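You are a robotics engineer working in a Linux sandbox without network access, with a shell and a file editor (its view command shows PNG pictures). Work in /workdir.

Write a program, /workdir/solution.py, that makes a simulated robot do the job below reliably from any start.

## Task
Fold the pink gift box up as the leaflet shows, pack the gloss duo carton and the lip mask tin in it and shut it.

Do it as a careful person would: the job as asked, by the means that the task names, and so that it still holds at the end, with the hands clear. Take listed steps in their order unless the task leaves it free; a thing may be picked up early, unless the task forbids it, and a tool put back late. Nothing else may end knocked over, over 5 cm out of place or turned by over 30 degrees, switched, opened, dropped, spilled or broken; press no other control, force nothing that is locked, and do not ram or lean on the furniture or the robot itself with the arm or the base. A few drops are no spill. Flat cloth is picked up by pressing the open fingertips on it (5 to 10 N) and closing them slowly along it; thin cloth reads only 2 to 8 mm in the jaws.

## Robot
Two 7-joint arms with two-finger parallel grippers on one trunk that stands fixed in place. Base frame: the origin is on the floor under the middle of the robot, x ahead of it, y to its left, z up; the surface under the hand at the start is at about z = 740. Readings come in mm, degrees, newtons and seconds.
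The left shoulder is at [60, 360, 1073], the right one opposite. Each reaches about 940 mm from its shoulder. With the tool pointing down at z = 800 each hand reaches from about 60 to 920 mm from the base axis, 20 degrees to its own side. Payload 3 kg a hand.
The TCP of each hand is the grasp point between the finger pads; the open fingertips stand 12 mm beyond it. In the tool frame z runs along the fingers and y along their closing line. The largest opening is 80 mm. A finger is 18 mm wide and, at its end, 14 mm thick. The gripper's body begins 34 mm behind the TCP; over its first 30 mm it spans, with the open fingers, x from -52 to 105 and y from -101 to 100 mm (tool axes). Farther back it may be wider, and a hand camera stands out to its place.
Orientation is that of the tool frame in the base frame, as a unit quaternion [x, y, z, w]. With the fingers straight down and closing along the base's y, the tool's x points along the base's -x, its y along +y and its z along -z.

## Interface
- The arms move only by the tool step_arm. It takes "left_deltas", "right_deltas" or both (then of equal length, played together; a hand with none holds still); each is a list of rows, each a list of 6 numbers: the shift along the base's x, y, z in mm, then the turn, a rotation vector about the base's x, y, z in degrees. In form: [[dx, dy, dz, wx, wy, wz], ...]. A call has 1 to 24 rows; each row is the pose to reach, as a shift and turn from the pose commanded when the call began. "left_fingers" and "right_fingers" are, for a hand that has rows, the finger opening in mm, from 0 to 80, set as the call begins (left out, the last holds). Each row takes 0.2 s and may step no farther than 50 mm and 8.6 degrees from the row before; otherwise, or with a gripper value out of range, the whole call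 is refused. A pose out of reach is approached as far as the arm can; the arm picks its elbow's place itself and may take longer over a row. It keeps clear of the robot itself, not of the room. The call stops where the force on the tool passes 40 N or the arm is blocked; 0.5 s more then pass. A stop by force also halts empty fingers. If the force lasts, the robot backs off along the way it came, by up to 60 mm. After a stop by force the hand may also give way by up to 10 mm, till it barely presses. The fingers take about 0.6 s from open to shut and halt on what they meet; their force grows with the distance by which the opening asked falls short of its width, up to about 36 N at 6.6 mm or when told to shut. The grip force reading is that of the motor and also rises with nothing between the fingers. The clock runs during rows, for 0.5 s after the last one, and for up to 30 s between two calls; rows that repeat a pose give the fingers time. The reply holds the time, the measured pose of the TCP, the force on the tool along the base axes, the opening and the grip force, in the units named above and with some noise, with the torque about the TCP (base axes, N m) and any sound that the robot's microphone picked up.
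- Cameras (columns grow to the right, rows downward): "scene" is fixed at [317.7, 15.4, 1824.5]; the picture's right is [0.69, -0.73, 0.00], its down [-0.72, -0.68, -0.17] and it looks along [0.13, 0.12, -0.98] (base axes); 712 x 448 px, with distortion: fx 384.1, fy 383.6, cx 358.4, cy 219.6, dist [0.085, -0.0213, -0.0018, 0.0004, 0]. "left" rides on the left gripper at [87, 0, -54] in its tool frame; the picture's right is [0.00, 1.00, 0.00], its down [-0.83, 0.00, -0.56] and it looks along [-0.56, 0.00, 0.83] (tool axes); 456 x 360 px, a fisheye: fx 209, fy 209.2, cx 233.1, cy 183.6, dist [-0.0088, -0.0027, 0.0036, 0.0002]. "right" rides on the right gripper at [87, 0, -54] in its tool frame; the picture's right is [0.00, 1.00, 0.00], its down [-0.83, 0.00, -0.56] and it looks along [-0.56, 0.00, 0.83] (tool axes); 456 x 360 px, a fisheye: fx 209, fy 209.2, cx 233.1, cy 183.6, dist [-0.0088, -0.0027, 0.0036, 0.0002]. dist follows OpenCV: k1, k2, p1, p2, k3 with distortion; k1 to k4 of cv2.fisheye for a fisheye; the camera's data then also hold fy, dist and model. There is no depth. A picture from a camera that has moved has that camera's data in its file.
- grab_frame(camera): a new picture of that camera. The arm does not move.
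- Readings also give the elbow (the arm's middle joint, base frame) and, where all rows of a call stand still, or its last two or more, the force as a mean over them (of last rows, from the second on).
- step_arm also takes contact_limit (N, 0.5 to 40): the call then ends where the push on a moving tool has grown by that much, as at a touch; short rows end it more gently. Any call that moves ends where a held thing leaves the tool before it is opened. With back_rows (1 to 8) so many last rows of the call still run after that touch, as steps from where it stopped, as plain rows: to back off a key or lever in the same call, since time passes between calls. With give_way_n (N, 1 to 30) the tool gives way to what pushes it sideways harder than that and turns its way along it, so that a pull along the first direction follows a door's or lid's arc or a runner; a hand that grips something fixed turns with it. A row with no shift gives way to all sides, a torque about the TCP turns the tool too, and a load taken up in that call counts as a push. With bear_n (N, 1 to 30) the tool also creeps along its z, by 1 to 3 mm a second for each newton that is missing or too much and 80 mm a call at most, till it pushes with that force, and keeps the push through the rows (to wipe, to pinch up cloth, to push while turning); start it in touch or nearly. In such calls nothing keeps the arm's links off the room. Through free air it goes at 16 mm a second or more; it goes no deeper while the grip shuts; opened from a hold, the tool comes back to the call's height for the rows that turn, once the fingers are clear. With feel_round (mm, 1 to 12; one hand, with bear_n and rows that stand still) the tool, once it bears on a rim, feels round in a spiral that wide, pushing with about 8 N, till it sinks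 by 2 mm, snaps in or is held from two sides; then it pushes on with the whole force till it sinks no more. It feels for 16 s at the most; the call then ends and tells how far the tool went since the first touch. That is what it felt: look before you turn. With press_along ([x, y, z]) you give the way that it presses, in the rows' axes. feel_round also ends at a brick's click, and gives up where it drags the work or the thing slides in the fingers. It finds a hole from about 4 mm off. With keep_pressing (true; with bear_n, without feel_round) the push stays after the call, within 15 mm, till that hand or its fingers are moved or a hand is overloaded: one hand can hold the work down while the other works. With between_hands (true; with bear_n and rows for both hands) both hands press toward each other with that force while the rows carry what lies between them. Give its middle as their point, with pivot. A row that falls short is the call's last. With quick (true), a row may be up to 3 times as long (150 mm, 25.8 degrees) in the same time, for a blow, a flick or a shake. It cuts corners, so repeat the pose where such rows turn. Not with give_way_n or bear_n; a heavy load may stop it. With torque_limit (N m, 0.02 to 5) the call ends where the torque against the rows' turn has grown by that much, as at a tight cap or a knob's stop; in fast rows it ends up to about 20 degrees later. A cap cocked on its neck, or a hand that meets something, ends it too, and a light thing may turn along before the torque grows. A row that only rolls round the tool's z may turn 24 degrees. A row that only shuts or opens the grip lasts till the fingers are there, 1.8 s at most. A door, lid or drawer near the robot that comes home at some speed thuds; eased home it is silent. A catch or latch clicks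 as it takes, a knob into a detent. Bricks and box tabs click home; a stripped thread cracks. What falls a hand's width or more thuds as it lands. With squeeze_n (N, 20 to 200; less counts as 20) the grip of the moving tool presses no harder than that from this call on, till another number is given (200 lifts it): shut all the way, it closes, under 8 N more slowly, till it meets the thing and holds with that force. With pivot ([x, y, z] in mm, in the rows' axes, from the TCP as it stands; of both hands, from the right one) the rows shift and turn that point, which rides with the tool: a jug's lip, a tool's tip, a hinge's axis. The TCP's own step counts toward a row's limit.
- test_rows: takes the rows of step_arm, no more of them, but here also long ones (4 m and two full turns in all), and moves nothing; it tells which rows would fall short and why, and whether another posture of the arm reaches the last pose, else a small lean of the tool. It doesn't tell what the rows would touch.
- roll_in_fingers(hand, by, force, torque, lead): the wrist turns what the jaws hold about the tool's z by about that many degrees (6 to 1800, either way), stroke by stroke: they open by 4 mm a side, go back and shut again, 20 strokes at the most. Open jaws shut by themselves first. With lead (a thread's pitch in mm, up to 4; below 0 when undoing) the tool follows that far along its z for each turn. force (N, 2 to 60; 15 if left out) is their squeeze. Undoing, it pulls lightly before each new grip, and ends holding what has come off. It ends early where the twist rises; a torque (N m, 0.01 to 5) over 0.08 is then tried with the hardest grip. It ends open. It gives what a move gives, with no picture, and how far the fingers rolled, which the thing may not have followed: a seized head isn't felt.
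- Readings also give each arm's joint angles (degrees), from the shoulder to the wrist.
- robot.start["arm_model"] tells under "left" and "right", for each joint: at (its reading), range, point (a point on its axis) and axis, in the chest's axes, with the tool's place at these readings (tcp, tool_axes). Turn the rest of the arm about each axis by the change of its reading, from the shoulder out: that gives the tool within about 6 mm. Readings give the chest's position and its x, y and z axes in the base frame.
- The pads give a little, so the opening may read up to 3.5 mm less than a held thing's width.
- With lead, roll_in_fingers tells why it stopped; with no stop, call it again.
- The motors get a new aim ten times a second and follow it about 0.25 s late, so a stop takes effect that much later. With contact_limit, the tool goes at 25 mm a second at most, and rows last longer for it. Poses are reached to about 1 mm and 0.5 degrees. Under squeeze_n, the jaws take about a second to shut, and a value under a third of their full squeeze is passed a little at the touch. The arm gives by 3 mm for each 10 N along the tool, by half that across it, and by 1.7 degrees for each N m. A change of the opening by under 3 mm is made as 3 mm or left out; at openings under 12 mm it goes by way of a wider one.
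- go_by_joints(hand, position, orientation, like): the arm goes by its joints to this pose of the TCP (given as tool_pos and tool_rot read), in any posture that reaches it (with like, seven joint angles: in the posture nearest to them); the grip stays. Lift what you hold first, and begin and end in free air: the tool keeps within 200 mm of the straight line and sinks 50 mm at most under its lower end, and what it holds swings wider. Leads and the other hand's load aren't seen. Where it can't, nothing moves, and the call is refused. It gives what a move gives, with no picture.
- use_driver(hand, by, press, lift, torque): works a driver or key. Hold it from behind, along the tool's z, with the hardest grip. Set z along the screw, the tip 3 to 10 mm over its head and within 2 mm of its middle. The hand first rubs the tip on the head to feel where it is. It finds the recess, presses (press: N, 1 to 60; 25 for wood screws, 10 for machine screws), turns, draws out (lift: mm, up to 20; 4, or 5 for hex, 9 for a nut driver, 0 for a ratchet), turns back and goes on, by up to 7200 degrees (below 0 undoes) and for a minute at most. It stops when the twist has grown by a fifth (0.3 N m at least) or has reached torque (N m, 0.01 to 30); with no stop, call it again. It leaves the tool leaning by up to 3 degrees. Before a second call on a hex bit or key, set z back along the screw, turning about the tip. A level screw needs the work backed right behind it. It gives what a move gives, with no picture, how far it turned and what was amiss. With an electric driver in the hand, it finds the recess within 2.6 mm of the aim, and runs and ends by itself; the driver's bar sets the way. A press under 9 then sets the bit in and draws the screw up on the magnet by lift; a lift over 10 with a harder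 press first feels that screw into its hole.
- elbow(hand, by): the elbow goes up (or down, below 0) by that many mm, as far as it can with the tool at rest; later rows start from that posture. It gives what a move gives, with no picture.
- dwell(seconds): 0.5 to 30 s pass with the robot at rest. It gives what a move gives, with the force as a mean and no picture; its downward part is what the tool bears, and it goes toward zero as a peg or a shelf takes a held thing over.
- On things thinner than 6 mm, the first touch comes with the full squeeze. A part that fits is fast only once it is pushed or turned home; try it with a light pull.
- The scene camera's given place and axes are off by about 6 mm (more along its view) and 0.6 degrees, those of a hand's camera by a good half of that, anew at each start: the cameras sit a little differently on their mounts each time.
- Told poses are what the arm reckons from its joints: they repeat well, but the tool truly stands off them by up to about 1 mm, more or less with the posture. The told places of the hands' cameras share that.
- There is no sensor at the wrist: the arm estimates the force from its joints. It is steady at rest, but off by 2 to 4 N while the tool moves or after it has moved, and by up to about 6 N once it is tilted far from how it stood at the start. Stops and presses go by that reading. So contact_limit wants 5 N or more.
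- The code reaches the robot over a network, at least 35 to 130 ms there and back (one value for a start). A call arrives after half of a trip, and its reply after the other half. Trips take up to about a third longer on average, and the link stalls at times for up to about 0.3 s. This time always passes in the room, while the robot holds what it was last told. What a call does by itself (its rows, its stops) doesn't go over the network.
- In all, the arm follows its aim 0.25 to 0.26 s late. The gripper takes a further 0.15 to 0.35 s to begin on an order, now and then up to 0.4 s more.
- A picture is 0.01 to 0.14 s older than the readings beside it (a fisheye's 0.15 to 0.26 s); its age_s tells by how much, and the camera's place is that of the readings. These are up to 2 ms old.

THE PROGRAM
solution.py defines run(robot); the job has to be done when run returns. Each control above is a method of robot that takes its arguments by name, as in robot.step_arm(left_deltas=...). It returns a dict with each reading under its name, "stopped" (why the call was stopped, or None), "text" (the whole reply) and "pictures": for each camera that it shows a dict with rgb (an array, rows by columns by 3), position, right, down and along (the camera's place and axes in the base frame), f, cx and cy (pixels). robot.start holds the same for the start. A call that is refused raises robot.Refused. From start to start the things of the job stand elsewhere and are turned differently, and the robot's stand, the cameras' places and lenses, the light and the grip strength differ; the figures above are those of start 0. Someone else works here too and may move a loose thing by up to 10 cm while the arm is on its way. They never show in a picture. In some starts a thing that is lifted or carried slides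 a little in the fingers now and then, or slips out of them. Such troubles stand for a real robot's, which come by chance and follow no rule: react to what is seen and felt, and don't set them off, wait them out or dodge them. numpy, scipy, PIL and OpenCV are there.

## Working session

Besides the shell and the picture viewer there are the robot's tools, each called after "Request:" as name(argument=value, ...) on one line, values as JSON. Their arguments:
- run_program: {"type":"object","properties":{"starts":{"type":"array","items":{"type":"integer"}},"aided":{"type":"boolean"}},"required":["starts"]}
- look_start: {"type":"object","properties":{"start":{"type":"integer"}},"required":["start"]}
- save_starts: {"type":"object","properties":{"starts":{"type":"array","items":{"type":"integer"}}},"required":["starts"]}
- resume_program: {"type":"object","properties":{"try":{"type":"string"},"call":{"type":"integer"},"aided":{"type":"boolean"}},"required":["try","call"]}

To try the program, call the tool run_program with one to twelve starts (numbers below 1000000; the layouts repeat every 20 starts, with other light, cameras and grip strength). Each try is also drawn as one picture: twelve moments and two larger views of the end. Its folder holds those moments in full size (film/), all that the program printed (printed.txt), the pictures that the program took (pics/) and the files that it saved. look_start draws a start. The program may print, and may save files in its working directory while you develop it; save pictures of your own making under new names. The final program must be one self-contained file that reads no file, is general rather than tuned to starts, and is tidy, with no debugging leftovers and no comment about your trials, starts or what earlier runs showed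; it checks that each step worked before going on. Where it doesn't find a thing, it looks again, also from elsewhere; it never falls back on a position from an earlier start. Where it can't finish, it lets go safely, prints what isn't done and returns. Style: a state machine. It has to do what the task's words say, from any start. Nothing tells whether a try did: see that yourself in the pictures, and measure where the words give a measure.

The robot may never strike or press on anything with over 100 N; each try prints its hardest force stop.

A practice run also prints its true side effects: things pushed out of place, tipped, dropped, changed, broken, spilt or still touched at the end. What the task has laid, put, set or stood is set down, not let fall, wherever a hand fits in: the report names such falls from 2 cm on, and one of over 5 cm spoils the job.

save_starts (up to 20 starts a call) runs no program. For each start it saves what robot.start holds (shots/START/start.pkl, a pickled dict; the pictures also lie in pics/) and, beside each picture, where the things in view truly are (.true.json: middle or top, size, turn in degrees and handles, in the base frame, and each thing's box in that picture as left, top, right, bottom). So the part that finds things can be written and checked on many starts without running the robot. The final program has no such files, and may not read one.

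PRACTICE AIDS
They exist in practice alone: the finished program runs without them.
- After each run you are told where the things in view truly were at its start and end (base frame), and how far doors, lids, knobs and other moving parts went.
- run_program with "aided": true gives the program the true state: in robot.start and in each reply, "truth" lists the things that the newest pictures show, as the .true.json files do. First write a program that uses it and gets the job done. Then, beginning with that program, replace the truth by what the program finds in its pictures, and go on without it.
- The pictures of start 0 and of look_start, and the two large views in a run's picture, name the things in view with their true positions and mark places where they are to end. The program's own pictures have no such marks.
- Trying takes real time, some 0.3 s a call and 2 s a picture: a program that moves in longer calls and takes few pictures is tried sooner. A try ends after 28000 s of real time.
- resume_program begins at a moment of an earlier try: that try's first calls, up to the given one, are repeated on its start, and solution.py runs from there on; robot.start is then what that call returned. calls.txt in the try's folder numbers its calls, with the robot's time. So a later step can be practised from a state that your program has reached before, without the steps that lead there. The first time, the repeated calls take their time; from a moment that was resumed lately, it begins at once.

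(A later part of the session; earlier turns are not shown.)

```bash
cd /workdir && ls && wc -l src/*.py && cat build.sh mk.sh && cat src/a_base.py src/b_model.py
```

```text
__pycache__
build.sh
core.py
dbg.py
dev.py
ed.py
exp.py
kin.py
lib.py
looks.py
mk.sh
mont.py
pics
pr.sh
runs
shots
solution.py
src
src_v1
start0
t_cal.py
t_edge.py
t_find.py
t_find2.py
t_fit.py
t_kin.py
t_leaf.py
t_mount.py
t_mount2.py
t_rect.py
t_shape.py
tmp
vis.py
   54 src/a_base.py
  128 src/b_model.py
  222 src/c_view.py
  125 src/d_find.py
  129 src/e_arms.py
  350 src/f_bench.py
  398 src/g_job.py
 1406 total
#!/bin/bash
cd /workdir; cat src/[a-z]_*.py > core.py
#!/bin/bash
# usage: mk.sh "args for dev.run"
cd /workdir; ./build.sh; python3 -c "import core" || exit 1
cat > solution.py <<F
import sys
sys.path.insert(0,'/workdir')
import dev, exp
def run(robot):
    dev.run(robot,$1)
F
"""Fold a mailer box from its flat blank, pack a carton and a tin in it and shut it.

Box frame: the origin lies on the table under the middle of the box's floor, v runs toward the
front wall, u across it away from the robot, z up. Lengths are in mm, angles in degrees.
"""
import math
import re
from collections import Counter, namedtuple
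from contextlib import suppress
from functools import cached_property

import cv2
import numpy as np
from scipy.spatial.transform import Rotation

TABLE_Z = 740.0
UP = np.array([0.0, 0.0, 1.0])
HANDS = ("left", "right")
NEAR, FAR = -1, 1


class Trouble(Exception):
    """A step went wrong; it may be tried again after a new look."""


class GiveUp(Exception):
    """The job cannot be finished."""


def sin(degrees):
    return math.sin(math.radians(degrees))


def cos(degrees):
    return math.cos(math.radians(degrees))


def unit(vectors):
    vectors = np.asarray(vectors, float)
    return vectors / (np.linalg.norm(vectors, axis=-1, keepdims=True) + 1e-12)


def turn(axis, degrees):
    return Rotation.from_rotvec(unit(axis) * math.radians(degrees))


def wrap(degrees, period=360):
    return (degrees + period / 2) % period - period / 2


def grid(*axes):
    return np.stack(np.meshgrid(*axes, indexing="ij"), -1)


# ---------------------------------------------------------------- the card

HALF_CARD = 1.3
SIDE_HINGE, SIDE_EDGE = 91.5, 137.0
END_HINGE, EAR_HINGE = 81.5, 78.5
TOP_HINGE, INNER_HINGE, INNER_EDGE = 126.5, 133.5, 177.5
LID_HINGE, FLAP_HINGE, FLAP_EDGE = -127.0, -280.0, -316.0
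WING_HINGE, WING_EDGE = 87.0, 123.5
WALL = 45.5


class Panel:
    """A convex piece of the blank. Its outline starts and ends on the crease that carries it."""

    def __init__(self, parent, outward, outline, creases=()):
        self.parent = parent
        self.outline = np.array(outline, float)
        self.pivot = np.r_[self.outline[0], HALF_CARD]
        self.axis = np.cross(np.r_[outward, 0.0], UP)
        sides = np.roll(self.outline, -1, 0) - self.outline
        self.normals = unit(sides[:, ::-1] * [1, -1])
        self.normals *= np.sign(((self.outline - self.outline.mean(0)) * self.normals).sum(1))[:, None]
        self.limits = (self.outline * self.normals).sum(1)
        rim = []
        for i, side in enumerate(sides):
            count = int(np.linalg.norm(side) / 5)
            is_cut = i not in creases and i != len(sides) - 1
            for k in range(count if count > 1 else 0):
                point = self.outline[i] + side * (k + 1) / (count + 1)
                rim.append((*point, HALF_CARD, *self.normals[i], 0, is_cut))
        self.rim = np.array(rim)
        contour = (self.outline[:, None] + np.linspace(0, 1, 7)[:-1, None] * sides[:, None]).reshape(-1, 2)
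        self.contour = np.c_[contour, np.full(len(contour), HALF_CARD)]

    def covers(self, points, margin=0):
        return (points[:, :2] @ self.normals.T <= self.limits + margin).all(1)


def cut_blank():
    def mirrored(half):
        return half + [(-u, v) for u, v in half[::-1]]

    panels = {
        "floor": Panel(None, (0, 1), mirrored([(SIDE_HINGE, -END_HINGE), (SIDE_HINGE, END_HINGE)]), (0, 1, 2)),
        "front": Panel("floor", (0, 1), mirrored([(92, END_HINGE), (92, TOP_HINGE)]), (1,)),
        "top": Panel("front", (0, 1), mirrored([(88, TOP_HINGE), (88, INNER_HINGE)]), (1,)),
        "inner": Panel("top", (0, 1), mirrored([(88.5, INNER_HINGE), (86, INNER_EDGE)])),
        "back": Panel("floor", (0, -1), mirrored([(92, -END_HINGE), (92, LID_HINGE)]), (1,)),
        "lid": Panel("back", (0, -1), mirrored([(WING_HINGE, LID_HINGE), (WING_HINGE, FLAP_HINGE)]), (0, 1, 2)),
        "flap": Panel("lid", (0, -1), mirrored([(82, FLAP_HINGE), (70.3, FLAP_EDGE)])),
    }
    side = [(SIDE_HINGE, -EAR_HINGE), (SIDE_EDGE, -EAR_HINGE), (SIDE_EDGE, EAR_HINGE), (SIDE_HINGE, EAR_HINGE)]
    front_ear = [(95, EAR_HINGE), (95, 137.5), (124, 137.5), (135, 119), (135, EAR_HINGE)]
    back_ear = [(95, -EAR_HINGE), (95, -130.4), (125, -130.4), (135, -110), (135, -EAR_HINGE)]
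    wing = [(WING_HINGE, -132), (101, -139), (114, -154), (WING_EDGE, -174), (WING_EDGE, -259), (WING_HINGE, -273)]
    for e in (NEAR, FAR):
        flip = np.array([e, 1])
        panels["side", e] = Panel("floor", (e, 0), side * flip, (0, 2))
        panels["front ear", e] = Panel(("side", e), (0, 1), front_ear * flip)
        panels["back ear", e] = Panel(("side", e), (0, -1), back_ear * flip)
        panels["wing", e] = Panel("lid", (e, 0), wing * flip)
    tabs = panels["inner"].rim
    panels["inner"].rim = tabs[(tabs[:, 4] < 0.9) | (abs(abs(tabs[:, 0]) - 49) > 21)]
    return panels


PANELS = cut_blank()
CREASES = [name for name in PANELS if name != "floor"]
SIDES, BACK_EARS, FRONT_EARS, WINGS = ([(kind, FAR), (kind, NEAR)] for kind in ("side", "back ear", "front ear", "wing"))


class Box:
    """Where the box lies and how far each crease is folded."""

    def __init__(self, x, y, heading, folds=None):
        self.pose = np.array([x, y, heading], float)
        self.folds = dict(folds) if folds else dict.fromkeys(CREASES, 0.0)

    @property
    def origin(self):
        return np.r_[self.pose[:2], TABLE_Z]

    @property
    def axes(self):
        v = np.array([cos(self.pose[2]), sin(self.pose[2]), 0])
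        u = np.cross(v, UP)
        return np.column_stack([u if u[0] > 0 else -u, v, UP])

    def world(self, points):
        return self.origin + np.asarray(points, float) @ self.axes.T

    def local(self, points):
        return (np.asarray(points, float) - self.origin) @ self.axes

    def offset_from(self, other):
        """How far either end of the blank lies from the other box's, across and along it."""
        ends = np.array([(0, END_HINGE, 0), (0, FLAP_HINGE, 0)])
        return abs(other.local(self.world(ends)) - ends).max(0)[:2]

    def short_of(self, angle, creases):
        return [crease for crease in creases if self.folds[crease] < angle]

    def frames(self):
        """For each panel, the map (R, t) from the flat blank's coordinates to the base frame."""
        frames = {"floor": (self.axes, self.origin)}
        for name in CREASES:
            panel = PANELS[name]
            R, t = frames[panel.parent]
            fold = cv2.Rodrigues(panel.axis * math.radians(self.folds[name]))[0]
            frames[name] = R @ fold, t + R @ (panel.pivot - fold @ panel.pivot)
        return frames

    def height(self):
        return max((PANELS[name].outline @ R[2, :2]).max() + t[2] for name, (R, t) in self.frames().items()) - TABLE_Z


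def first_hit(frames, eye, targets, but=None):
    """Along each ray from the eye, where the card is first met: 1 is at the target, inf nowhere."""
    nearest = np.full(len(targets), np.inf)
    for name, (R, t) in frames.items():
        if name != but:
            start, rays = (eye - t) @ R, (targets - eye) @ R
            along = (HALF_CARD - start[2]) / (rays[:, 2] + 1e-9)
            met = (along > 0) & (along < nearest) & PANELS[name].covers(start + along[:, None] * rays, 0.5)
            nearest[met] = along[met]
    return nearest
```

```bash
cd /workdir && cat src/e_arms.py
```

```text
# ---------------------------------------------------------------- the arms

MOST_ROWS = 24
FINGERTIP = 12.0
CAMERA_PLACE, CAMERA_TILT = np.array([87.0, 0.0, -54.0]), 34.2

Pose = namedtuple("Pose", "position rotation")


def oriented(z, x):
    return Rotation.from_matrix(np.column_stack([x, np.cross(z, x), z]))


STRAIGHT_DOWN = oriented(-UP, (-1, 0, 0))


def camera_at(eye, ahead, tilt):
    """The tool pose that has the camera look down from the eye, tilted ahead, where the fingers are."""
    ahead, tilt = np.asarray(ahead, float), tilt - CAMERA_TILT
    rotation = oriented(ahead * sin(tilt) - UP * cos(tilt), -ahead * cos(tilt) - UP * sin(tilt))
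    return Pose(eye - rotation.apply(CAMERA_PLACE), rotation)


def shifted(pose, shift):
    return Pose(pose.position + shift, pose.rotation)


def difference(start, goal):
    """The shift and the turn from one pose to another, as step_arm takes them."""
    return np.r_[goal.position - start.position, (goal.rotation * start.rotation.inv()).as_rotvec(degrees=True)].tolist()


def rows_along(start, way, step, twist):
    rows = []
    for goal in way:
        shift, spin = np.reshape(difference(start, goal), (2, 3))
        count = math.ceil(max(1, np.linalg.norm(shift) / step, np.linalg.norm(spin) / twist))
        rows += [Pose(start.position + k * shift, Rotation.from_rotvec(k * spin, degrees=True) * start.rotation)
                 for k in np.linspace(0, 1, count + 1)[1:]]
        start = goal
    return rows


class Arms:
    """Moves the hands along lists of poses and keeps the latest readings."""

    def __init__(self, robot):
        self.robot, self.reply = robot, robot.start
        self.errors = dict.fromkeys(HANDS, 0.0)
        self.aims = {hand: self.pose(hand) for hand in HANDS}
        self.clicks = 0
        self.carrying = None

    def pose(self, hand):
        return Pose(np.add(self.reply[f"{hand}_tool_pos"], self.errors[hand]), Rotation.from_quat(self.reply[f"{hand}_tool_rot"]))

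    def opening(self, hand):
        return self.reply[f"{hand}_gripper_width"]

    def grips(self, hand):
        return self.opening(hand) > 1.5 and self.reply[f"{hand}_grasp_force"] > 6

    def force(self, hand):
        return np.array(self.reply[f"{hand}_force"], float)

    def take_bearings(self, hands):
        """Reckon the next moves from where these hands stand."""
        self.aims.update({hand: self.pose(hand) for hand in hands})

    def picture(self, hand):
        return self.robot.grab_frame(camera=hand)["pictures"][hand]

    def call(self, control, **arguments):
        try:
            self.reply = getattr(self.robot, control)(**arguments)
        except self.robot.Refused as refusal:
            raise Trouble(f"{control} was refused: {refusal}") from refusal
        self.clicks += self.reply["text"].count("click")

    def move(self, ways, fingers=None, step=40, twist=7.5, settle=0, leeway=12, **options):
        """Play each hand's way, all together. Only a move with a contact_limit may end early, at a touch."""
        rows = {hand: rows_along(self.aims[hand], way, step, twist) for hand, way in ways.items()}
        count = max(map(len, rows.values())) + settle
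        rows = {hand: (poses + poses[-1:] * count)[:count] for hand, poses in rows.items()}
        deltas = {f"{hand}_deltas": [difference(self.aims[hand], pose) for pose in poses[:MOST_ROWS]] for hand, poses in rows.items()}
        self.call("step_arm", **deltas, **{f"{hand}_fingers": width for hand, width in (fingers or {}).items()}, **options)
        done, stop = min(count, MOST_ROWS), self.reply["stopped"]
        if stop:
            rows = {hand: rows.get(hand, [self.aims[hand]] * count) for hand in HANDS}
            self.take_bearings(HANDS)
            if "contact_limit" in options and "left the tool" not in stop:
                return
            if self.carrying or "left the tool" not in stop:
                raise Trouble(f"the arm {stop}")
            done = min(int(re.search(r"\d+", stop).group()), count) - 1
        else:
            self.aims.update({hand: poses[done - 1] for hand, poses in rows.items()})
            short = [hand for hand in rows if f"{hand} hand out of reach" in self.reply["text"]]
            self.take_bearings(rows if "bear_n" in options else short)
            if any(np.linalg.norm(self.aims[hand].position - rows[hand][done - 1].position) > leeway for hand in short):
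                raise Trouble("a pose is out of reach")
        if done < count:
            self.move({hand: poses[done:] for hand, poses in rows.items()}, None, 45, 8, 0, leeway, **options)

    def touches(self, hand, pose, force, step):
        """Feel toward a pose. Returns whether something was met on the way."""
        self.move({hand: [pose]}, step=step, settle=1, contact_limit=force)
        return bool(self.reply["stopped"])

    def set_fingers(self, hand, opening, settle=5):
        self.move({hand: [self.aims[hand]]}, {hand: opening}, settle=settle)
        return self.opening(hand)

    def lift(self, hand, height=80):
        self.move({hand: [shifted(self.aims[hand], UP * z) for z in (10, height)]})

    def unwind(self, hand):
        """If the arm has run a joint to its end, lift the hand clear and bring it back to the posture it started in."""
        start, angles = self.robot.start, self.reply[f"{hand}_joint angles"]
        if abs(np.transpose(start["arm_model"][hand]["range"]) - angles).min() < 2:
            self.move({hand: [shifted(self.aims[hand], UP * max(0, TABLE_Z + 300 - self.aims[hand].position[2]))]}, leeway=150)
            self.call("go_by_joints", hand=hand, position=list(start[f"{hand}_tool_pos"]),
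                      orientation=list(start[f"{hand}_tool_rot"]), like=list(start[f"{hand}_joint angles"]))
            self.take_bearings([hand])

    def wait(self, seconds):
        self.call("dwell", seconds=seconds)
```

```bash
cd /workdir && cat src/f_bench.py
```

```text
# ---------------------------------------------------------------- looking at the box and handling it

Good = namedtuple("Good", "name find hand length width offset heading")
GOODS = (Good("gloss duo carton", find_carton, "left", CARTON_LENGTH, CARTON_WIDTH, 27, -90),
         Good("lip mask tin", find_tin, "right", TIN_WIDTH, TIN_WIDTH, 42, 0))
GRIP_HEIGHT = 5.0
VANTAGES = ((30, 260), (-20, 340), (80, 320))


class Bench:
    """What the robot knows of the table, and the hand movements that the job is made of."""

    def __init__(self, robot):
        self.arms = Arms(robot)
        self.mounts = {hand: np.zeros(len(MOUNT_SPREAD)) for hand in HANDS}
        self.front, self.rear = HANDS
        self.box = Box(0, 0, 90)
        self.station = None
        self.expected = {}
        self.places = {}

    def end_of(self, hand):
        return 1 if hand == self.front else -1

    def fingertips_at(self, point, along, camera_side, spot):
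        axes = self.box.axes
        return Pose(self.box.world(point) - axes @ (spot + FINGERTIP * along), oriented(axes @ along, axes @ camera_side))

    def abreast(self, hand, point, lean=35, roll=0, top=-9, far=0):
        """Fingers side by side across the box, the hand leaning to its own end with the camera on top.

        The point is met by the spot of the fingertips that lies so far to the top and the far side."""
        end = self.end_of(hand)
        along, camera_side, across = turn((0, 1, 0), roll).apply(
            [(0, -end * sin(lean), -cos(lean)), (0, -end * cos(lean), sin(lean)), (1, 0, 0)])
        return self.fingertips_at(point, along, camera_side, top * camera_side + far * across)

    def in_line(self, point, lean=0, ahead=0):
        """One finger ahead of the other along the box, the hand leaning toward the front."""
        along, across = turn((1, 0, 0), -lean).apply([(0, 0, -1), (0, 1, 0)])
        return self.fingertips_at(point, along, np.array([-1.0, 0, 0]), ahead * across)

    def way_to(self, hand, goal):
        """A way to the goal that passes over all of the box, and takes a wide turn by the middle of the wrist's range."""
        clear = TABLE_Z + self.box.height() + 65
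        first, last = (shifted(pose, UP * max(0, clear - pose.position[2])) for pose in (self.arms.aims[hand], goal))
        is_wide = np.linalg.norm(difference(first, last)[3:]) > 130
        return [first] + [Pose((first.position + last.position) / 2, STRAIGHT_DOWN)] * int(is_wide) + [last, goal]

    def look(self, hands=HANDS):
        state = {hand: (*self.arms.pose(hand), self.arms.opening(hand)) for hand in HANDS}
        return [View(hand, self.arms.picture(hand), state, self.mounts[hand]) for hand in hands]

    def track(self, views, expected=None, thorough=False):
        """Bring the box's pose and the expected folds up to date. Returns how far the box has moved."""
        before, found = self.box, follow_box(self.box, views, expected or {}, thorough)
        if not found:
            raise Trouble("the box is not to be made out")
        self.box = found
        return found.offset_from(before).max()

    def confirm(self, hands, expected=None):
        """Look from where these hands are, to make sure that the box is still about where it was."""
        if self.track(self.look(hands), expected) > 15:
            raise Trouble("the box has moved")

    def inspect(self):
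        """Look at the box with both hands, if need be from several places, and measure the folds being worked on."""
        folds = {**self.box.folds, **self.expected}
        eyes = {self.front: 100 if folds["top"] > 45 > folds["front"] + 25 else 170, self.rear: -400 if folds["back"] > 20 else -240}
        for u, z in VANTAGES:
            goals = {hand: camera_at(self.box.world((u, v, z)), self.end_of(hand) * self.box.axes[:, 1], -11) for hand, v in eyes.items()}
            self.arms.move({hand: self.way_to(hand, goal) for hand, goal in goals.items()}, dict.fromkeys(HANDS, 80), settle=1, leeway=150)
            with suppress(Trouble):
                self.track(self.look(), self.expected, thorough=True)
                self.expected = {}
                return
        raise Trouble("the box is not to be made out from anywhere")

    def hover(self, goals, fingers):
        """Bring hands to their goals over the box, and see that it has not moved meanwhile."""
        self.arms.move({hand: [goal] for hand, goal in goals.items()}, fingers, settle=2)
        self.arms.take_bearings(goals)
        self.confirm(list(goals))

    def press(self, hand, pose_at, force):
        """Bear down with this force on what lies at height 0 of pose_at(height)."""
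        self.arms.move({hand: [pose_at(5)]})
        idle, height = min(self.arms.force(hand)[2], 3), 0.7 - force / 5
        for _ in range(5):
            self.arms.move({hand: [pose_at(height)]}, step=3, settle=1)
            missing = force - (self.arms.force(hand)[2] - idle)
            if missing < 2.5:
                break
            height -= missing / 4
        if missing > force / 2:
            raise Trouble("the hand finds nothing to bear on")

    def hold(self, hand, u, v, force=24, lean=42, opening=60):
        """Keep a flat part of the card down on the table with the fingertips."""
        def pose_at(height):
            return self.abreast(hand, (u, v, 2 * HALF_CARD + height), lean)

        self.hover({hand: pose_at(75)}, {hand: opening})
        self.press(hand, pose_at, force)
        self.confirm([hand])

    def drag(self):
        """Slide the box to its station under the fingertips of both hands, which slip and so go a little farther."""
        marks = {self.front: -138, self.rear: -300} if self.box.height() > 10 else {self.front: 60, self.rear: -180}

        def fingertips(hand, box, height):
            outward, lean = self.end_of(hand) * self.station.axes[:, 1], 20 if hand == self.front else 40
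            along, camera_side = -outward * sin(lean) - UP * cos(lean), -outward * cos(lean) + UP * sin(lean)
            point = box.world((0, marks[hand], 2 * HALF_CARD + height))
            return Pose(point - FINGERTIP * along + 9 * camera_side, oriented(along, camera_side))

        self.hover({hand: fingertips(hand, self.box, 70) for hand in HANDS}, dict.fromkeys(HANDS, 0))
        self.arms.move({hand: [fingertips(hand, self.box, height) for height in (6, 0)] for hand in HANDS}, step=20)
        change = self.station.pose - self.box.pose
        change[2] = wrap(change[2])
        steps = np.linspace(0, 1, 2 + int(np.linalg.norm(change * (1, 1, 4)) / 4))
        between = [Box(*(self.box.pose + k * change), self.box.folds) for k in np.r_[0, 0, steps][:, None] * (1.2, 1.1, 1.5)]
        self.arms.move({hand: [fingertips(hand, box, 0) for box in between] for hand in HANDS}, bear_n=8, press_along=[0, 0, -1])
        self.box.pose += change

    def break_flanks(self, flanks, v, hinge, length):
        """Push in on the edges of flat flanks and lift them, which breaks their creases.

        Two opposite flanks are pushed against each other, a single one against a holding hand."""
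        def along(stops):
            return {hand: [self.abreast(hand, (e * u, v + e * (28 + apart), z), 40, e * roll, far=e * 40) for u, z, roll, apart in stops]
                    for hand, e in pushers.items()}

        arms, edge = self.arms, hinge + length
        pushers = {self.front if e == FAR else self.rear: e for _, e in flanks}
        for holder in set(HANDS) - set(pushers):
            self.hold(holder, self.end_of(holder) * 62, v + self.end_of(holder) * 28, 28, 40, 0)
        self.hover({hand: way[0] for hand, way in along([(edge + 13, 100, 3, 30)]).items()}, dict.fromkeys(pushers, 80))
        arms.move(along([(edge + 9, 8, 3, 0)]))
        arms.move(along([(edge + 5, -1, 3, 0)]), step=2, settle=1)
        arms.move(along([(edge - 7, -1.5, 3, 0), (edge - 7, -1.5, 3, 0), (edge - 9, 4, -2, 0)]), step=1.5, settle=2)
        arms.move(along([(hinge - 11 + length * cos(a), length * sin(a), -2, 0) for a in range(10, 45, 5)]), step=5, settle=1)
        arms.move(along([(edge + 4, length * sin(40), 0, 0), (edge + 10, 70, 0, 20)]), step=10)

    def fold_over(self, hand, pose_at, hinge, length, slope, angle):
        """Get a finger under a raised panel, stand it up and hold it past upright so that it sets.

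        pose_at(x, z) puts the finger's pad at x, measured outward, and height z."""
        reach, rising = length - 11, []
        for a in range(20, 91, 10):
            z = min(max(5, length * sin(a) - 10), reach)
            slant = (length * sin(a) - z) * math.tan(math.radians(min(slope, 90 - a)))
            rising.append(pose_at(hinge + length * cos(a) - slant - 2 + 4 * sin(a), z))
        over = [pose_at(hinge + reach * cos(a) + 2 * sin(a), reach * sin(a) + 2 - 2 * cos(a)) for a in np.linspace(100, angle, 6)]
        self.arms.move({hand: [pose_at(hinge + length + 10, 75)]}, {hand: 60})
        self.arms.move({hand: [pose_at(hinge + length + 8, 5)]})
        self.arms.move({hand: rising}, step=5, settle=1)
        self.arms.move({hand: over}, step=8)
        self.arms.wait(4)
        self.arms.move({hand: over[::-1] + [pose_at(hinge + 10, reach), pose_at(hinge + 24, reach)]}, step=8)
        self.arms.move({hand: [pose_at(hinge + 24, 75)]}, step=20)

    def fold_flank(self, e, v, hinge, length, angle):
        self.fold_over(self.rear, lambda u, z: self.abreast(self.rear, (e * u, v, z), 35, e * 12, far=e * 30),
                       hinge, length, 12, angle)

    def fold_ear(self, hand, e, start, angle):
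        """Sweep the outer finger round a corner of the floor, so that the ear there turns inward.

        It pushes low down, or the side wall would lean in and jam the ear on the card below."""
        def pose_at(a, off=10.5, above=0):
            point = 91 - 43 * sin(a) + off * cos(a), EAR_HINGE + 43 * cos(a) + off * sin(a), np.interp(a, [90, 140], [11, 24]) + above
            return self.abreast(hand, np.multiply(point, (e, self.end_of(hand), 1)), 30, top=0, far=e * 27)

        over = [pose_at(a) for a in np.linspace(100, angle, 6)]
        self.arms.move({hand: [pose_at(start, 26, 75), pose_at(start, 26)]}, {hand: 40})
        self.arms.move({hand: [pose_at(a) for a in np.arange(start, 95, 10)] + over}, step=10)
        self.arms.wait(4)
        self.arms.move({hand: over[::-1] + [pose_at(90), pose_at(80), pose_at(70), pose_at(70, above=75)]}, step=15)

    def straighten_side(self, hand, e):
        stops = (124, 75), (124, 32), (105, 32), (119, 32), (119, 75)
        way = [self.abreast(hand, (e * u, self.end_of(hand) * 50, z), 30, top=0) for u, z in stops]
        self.arms.move({hand: way[:2]}, {hand: 0})
        self.arms.move({hand: way[2:3]}, step=6, settle=1)
        self.arms.move({hand: way[3:]}, step=15)

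    def tray_grip(self, angle):
        """The front hand's pose on the front wall when the tray's rear is tipped up by this angle."""
        return self.in_line((0, END_HINGE - 3.5 + 28 * sin(angle), 28 + min(angle, 1)), angle)

    def grip_tray(self):
        self.hover({self.front: self.in_line((0, 78, 100))}, {self.front: 40})
        self.arms.move({self.front: [self.tray_grip(0)]}, step=15)
        if not 4 < self.arms.set_fingers(self.front, 0) < 16:
            raise Trouble("the front wall is not between the fingers")

    def draw_tray(self):
        """Draw the box to its station by its front wall."""
        self.grip_tray()
        self.box.pose = self.station.pose.copy()
        self.arms.move({self.front: [shifted(self.arms.aims[self.front], UP), self.tray_grip(2)]}, step=15, twist=2)
        self.arms.move({self.front: [self.tray_grip(0)]})
        self.arms.set_fingers(self.front, 40)

    def slip_under_lid(self, u, v, opening):
        """Tip the tray up by its front wall, slide the rear fingers under the lid's end and set it down."""
        arms, front, rear = self.arms, self.front, self.rear
        self.grip_tray()
        arms.move({front: [self.tray_grip(7)]}, twist=2)
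        nose = [self.abreast(rear, (u, *point), 42, top=9) for point in ((-336, 100), (-336, 15), (v, 14))]
        arms.move({rear: nose[:2]}, {rear: opening}, step=25)
        blocked = not arms.grips(front) or arms.touches(rear, nose[2], 8, step=5)
        arms.move({front: [self.tray_grip(0)]}, twist=2)
        if blocked:
            raise Trouble("the fingers do not get under the lid")

    def under_lid(self, angle):
        """The rear fingers under the lid while it swings up with the back wall."""
        point = 0, -END_HINGE - 185 * cos(angle) - HALF_CARD * sin(angle), 185 * sin(angle) - max(0, 14 - angle / 3)
        return self.abreast(self.rear, point, np.interp(angle, [8, 22], [46, 62]), top=9)

    def behind_lid(self, angle, above=0):
        return shifted(self.under_lid(angle), self.box.axes @ (0, -85, above))

    def steady_front(self):
        """Keep the tray down with the fingers laid nearly flat across the top of its front wall."""
        def pose_at(height):
            return self.abreast(self.front, (0, 68, WALL - 0.5 + height), 82)

        self.arms.move({self.front: [self.abreast(self.front, (0, 110, 130), 30)]}, {self.front: 60})
        self.hover({self.front: pose_at(40)}, {self.front: 60})
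        self.press(self.front, pose_at, 22)

    def straddle(self, b):
        """The rear fingers astride the lid's crease, one behind the back wall, one on the lid at b from upright."""
        gap = HALF_CARD - 1.5 * cos(b) + 12.5 * sin(b)
        return self.in_line((0, -83, 33), b - 90 - math.degrees(math.asin(gap / 80)), ahead=-40)

    def lower_lid(self):
        """Push the back wall upright at its top, so that the wings clear the ears, and bring the lid part way down."""
        def knuckle(v, z, lean=18):
            return self.in_line((0, v, z), -lean, ahead=54)

        arms, rear, b = self.arms, self.rear, min(57, self.box.folds["lid"] + 10)
        arms.move({rear: [knuckle(-230, 210), knuckle(-175, 48)]}, {rear: 80})
        arms.move({rear: [knuckle(-115, 46), knuckle(-88, 49)]}, step=8, settle=1)
        arms.move({rear: [knuckle(-83 + 60 * sin(b), WALL + 1 + 60 * cos(b), 36)]}, step=8, settle=1)
        arms.move({rear: [self.straddle(b) for b in (57, 62, 66)]}, step=8, settle=1)
        self.box.folds.update(back=51, lid=48)

    def tuck_flap(self):
        """Push the flap's edge in with the flat ends of the fingers, and give way as it sinks past the front wall."""
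        def ends(v, z, lean=82):
            return self.abreast(front, (0, v, z), lean, top=0)

        arms, front, rear = self.arms, self.front, self.rear
        arms.move({front: [shifted(arms.aims[front], 8 * UP), ends(116, 70, 75), ends(120, 110, 60)]}, step=12, twist=5)
        arms.move({rear: [self.straddle(70)]}, step=5, settle=2)
        held = Box(*self.box.pose, {**self.box.folds, "back": 90, "lid": 69})
        if fit(held, self.look(), ["lid", "flap"]) > 0.6:
            self.box.pose = held.pose
        idle = arms.force(rear)[2]
        arms.move({rear: [self.straddle(70)], front: [ends(102, 102)]}, step=10, twist=5)
        arms.move({front: [ends(92, 85), ends(85, 74)]}, step=4, settle=1)
        arms.move({front: [ends(75, 66), ends(66.5, 63)]}, step=4, settle=1)
        for stops in (((72, 66.5, 61), (74, 66.5, 59), (76, 67, 58), (78, 68, 58), (80, 69, 58)),
                      ((82, 71, 58), (83, 74, 58), (84, 78, 58), (84, 84, 60))):
            arms.move({rear: [self.straddle(b) for b, _, _ in stops], front: [ends(v, z) for _, v, z in stops]}, step=15, settle=1)
        arms.move({front: [ends(110, 66), ends(125, 90, 55)]}, step=10)
        if arms.force(rear)[2] > idle + 7:
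            raise Trouble("the lid does not go down freely")

    def over_good(self, place, height):
        """Fingers down, astride a good that lies along the place's heading with its underside at this height."""
        return Pose(np.r_[place.centre, TABLE_Z + height + GRIP_HEIGHT + FINGERTIP],
                    oriented(-UP, (-cos(place.heading), -sin(place.heading), 0)))

    def find_good(self, good):
        """Look for a good from over where it was last seen, then from farther up and around."""
        arms, hand = self.arms, good.hand
        last = self.places.get(good.name, np.array([500.0, 350.0 if hand == "left" else -300.0]))
        for dx, dy, z in ((-60, 0, 240), (-80, 60, 400), (-80, -120, 420), (-20, 150, 420)):
            goal = camera_at(np.r_[last + (dx, dy), TABLE_Z + z], (1, 0, 0), 25)
            arms.move({hand: self.way_to(hand, goal)}, {hand: 80}, settle=1, leeway=150)
            place = good.find(self.look([hand])[0])
            if place:
                self.places[good.name] = place.centre
                return place
        raise Trouble(f"the {good.name} is not to be seen")

    def lies_clear(self, good, place):
        """Whether a good lies in the tray where neither the wings nor the flap will come down on it."""
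        slant = 0 if place.heading is None else place.heading - self.box.pose[2]
        reach = np.abs([[sin(slant), cos(slant)], [cos(slant), sin(slant)]]) @ (good.length / 2, good.width / 2)
        return (abs(self.box.local(np.r_[place.centre, TABLE_Z])[:2] + (0, 4)) + reach < (84, 72)).all()

    def pick(self, good, place, opening=80, heading=0):
        """Grip a good, with the hand turned as little from the heading as may be, and lift it a little."""
        arms, hand = self.arms, good.hand
        for _ in range(4):
            aim = Place(place.centre, heading + wrap((place.heading or 0) - heading, 180))
            arms.move({hand: [self.over_good(aim, 70)]}, {hand: 80}, settle=1)
            place = good.find(self.look([hand])[0])
            if not place:
                raise Trouble(f"the {good.name} is no longer under the hand")
            self.places[good.name] = place.centre
            if np.linalg.norm(place.centre - aim.centre) < 10:
                break
        place = Place(place.centre, aim.heading + wrap((place.heading or 0) - aim.heading, 180))
        arms.move({hand: [self.over_good(place, WALL)]}, {hand: opening}, step=15)
        if arms.touches(hand, self.over_good(place, 0), 10, step=5):
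            raise Trouble(f"the fingers do not pass round the {good.name}")
        if abs(arms.set_fingers(hand, 0, settle=8) - good.width + 2) > 5:
            raise Trouble(f"the {good.name} is not between the fingers")
        arms.carrying = good
        arms.move({hand: [shifted(arms.aims[hand], UP * 14)]}, step=6)

    def carry(self, good, stops):
        """Carry the held good through stops, each a place and the height of its underside."""
        for place, height in stops:
            try:
                self.arms.move({good.hand: [self.over_good(place, height)]}, step=25, twist=6)
            finally:
                self.places[good.name] = self.arms.pose(good.hand).position[:2]
            if not self.arms.grips(good.hand):
                raise Trouble(f"the {good.name} has slipped out")

    def set_down(self, good, floor=0):
        """Lower the held good till it stands on something, and let it go."""
        arms, hand = self.arms, good.hand
        position, rotation = arms.aims[hand]
        arms.carrying = None
        if arms.grips(hand):
            arms.touches(hand, Pose(np.r_[position[:2], TABLE_Z + floor + GRIP_HEIGHT + FINGERTIP - 2], rotation), 6, step=4)
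        arms.set_fingers(hand, good.width + 9)
        arms.lift(hand, 90)

    def let_go(self):
        """Put down what is carried, open what grips, and back both hands out along their fingers."""
        arms = self.arms
        arms.take_bearings(HANDS)
        if arms.carrying:
            self.set_down(arms.carrying)
        for hand in filter(arms.grips, HANDS):
            arms.set_fingers(hand, min(80, arms.opening(hand) + 25))
        arms.move({hand: [shifted(aim, aim.rotation.apply((0, 0, -50)))] for hand, aim in arms.aims.items()}, step=10, leeway=60)
```

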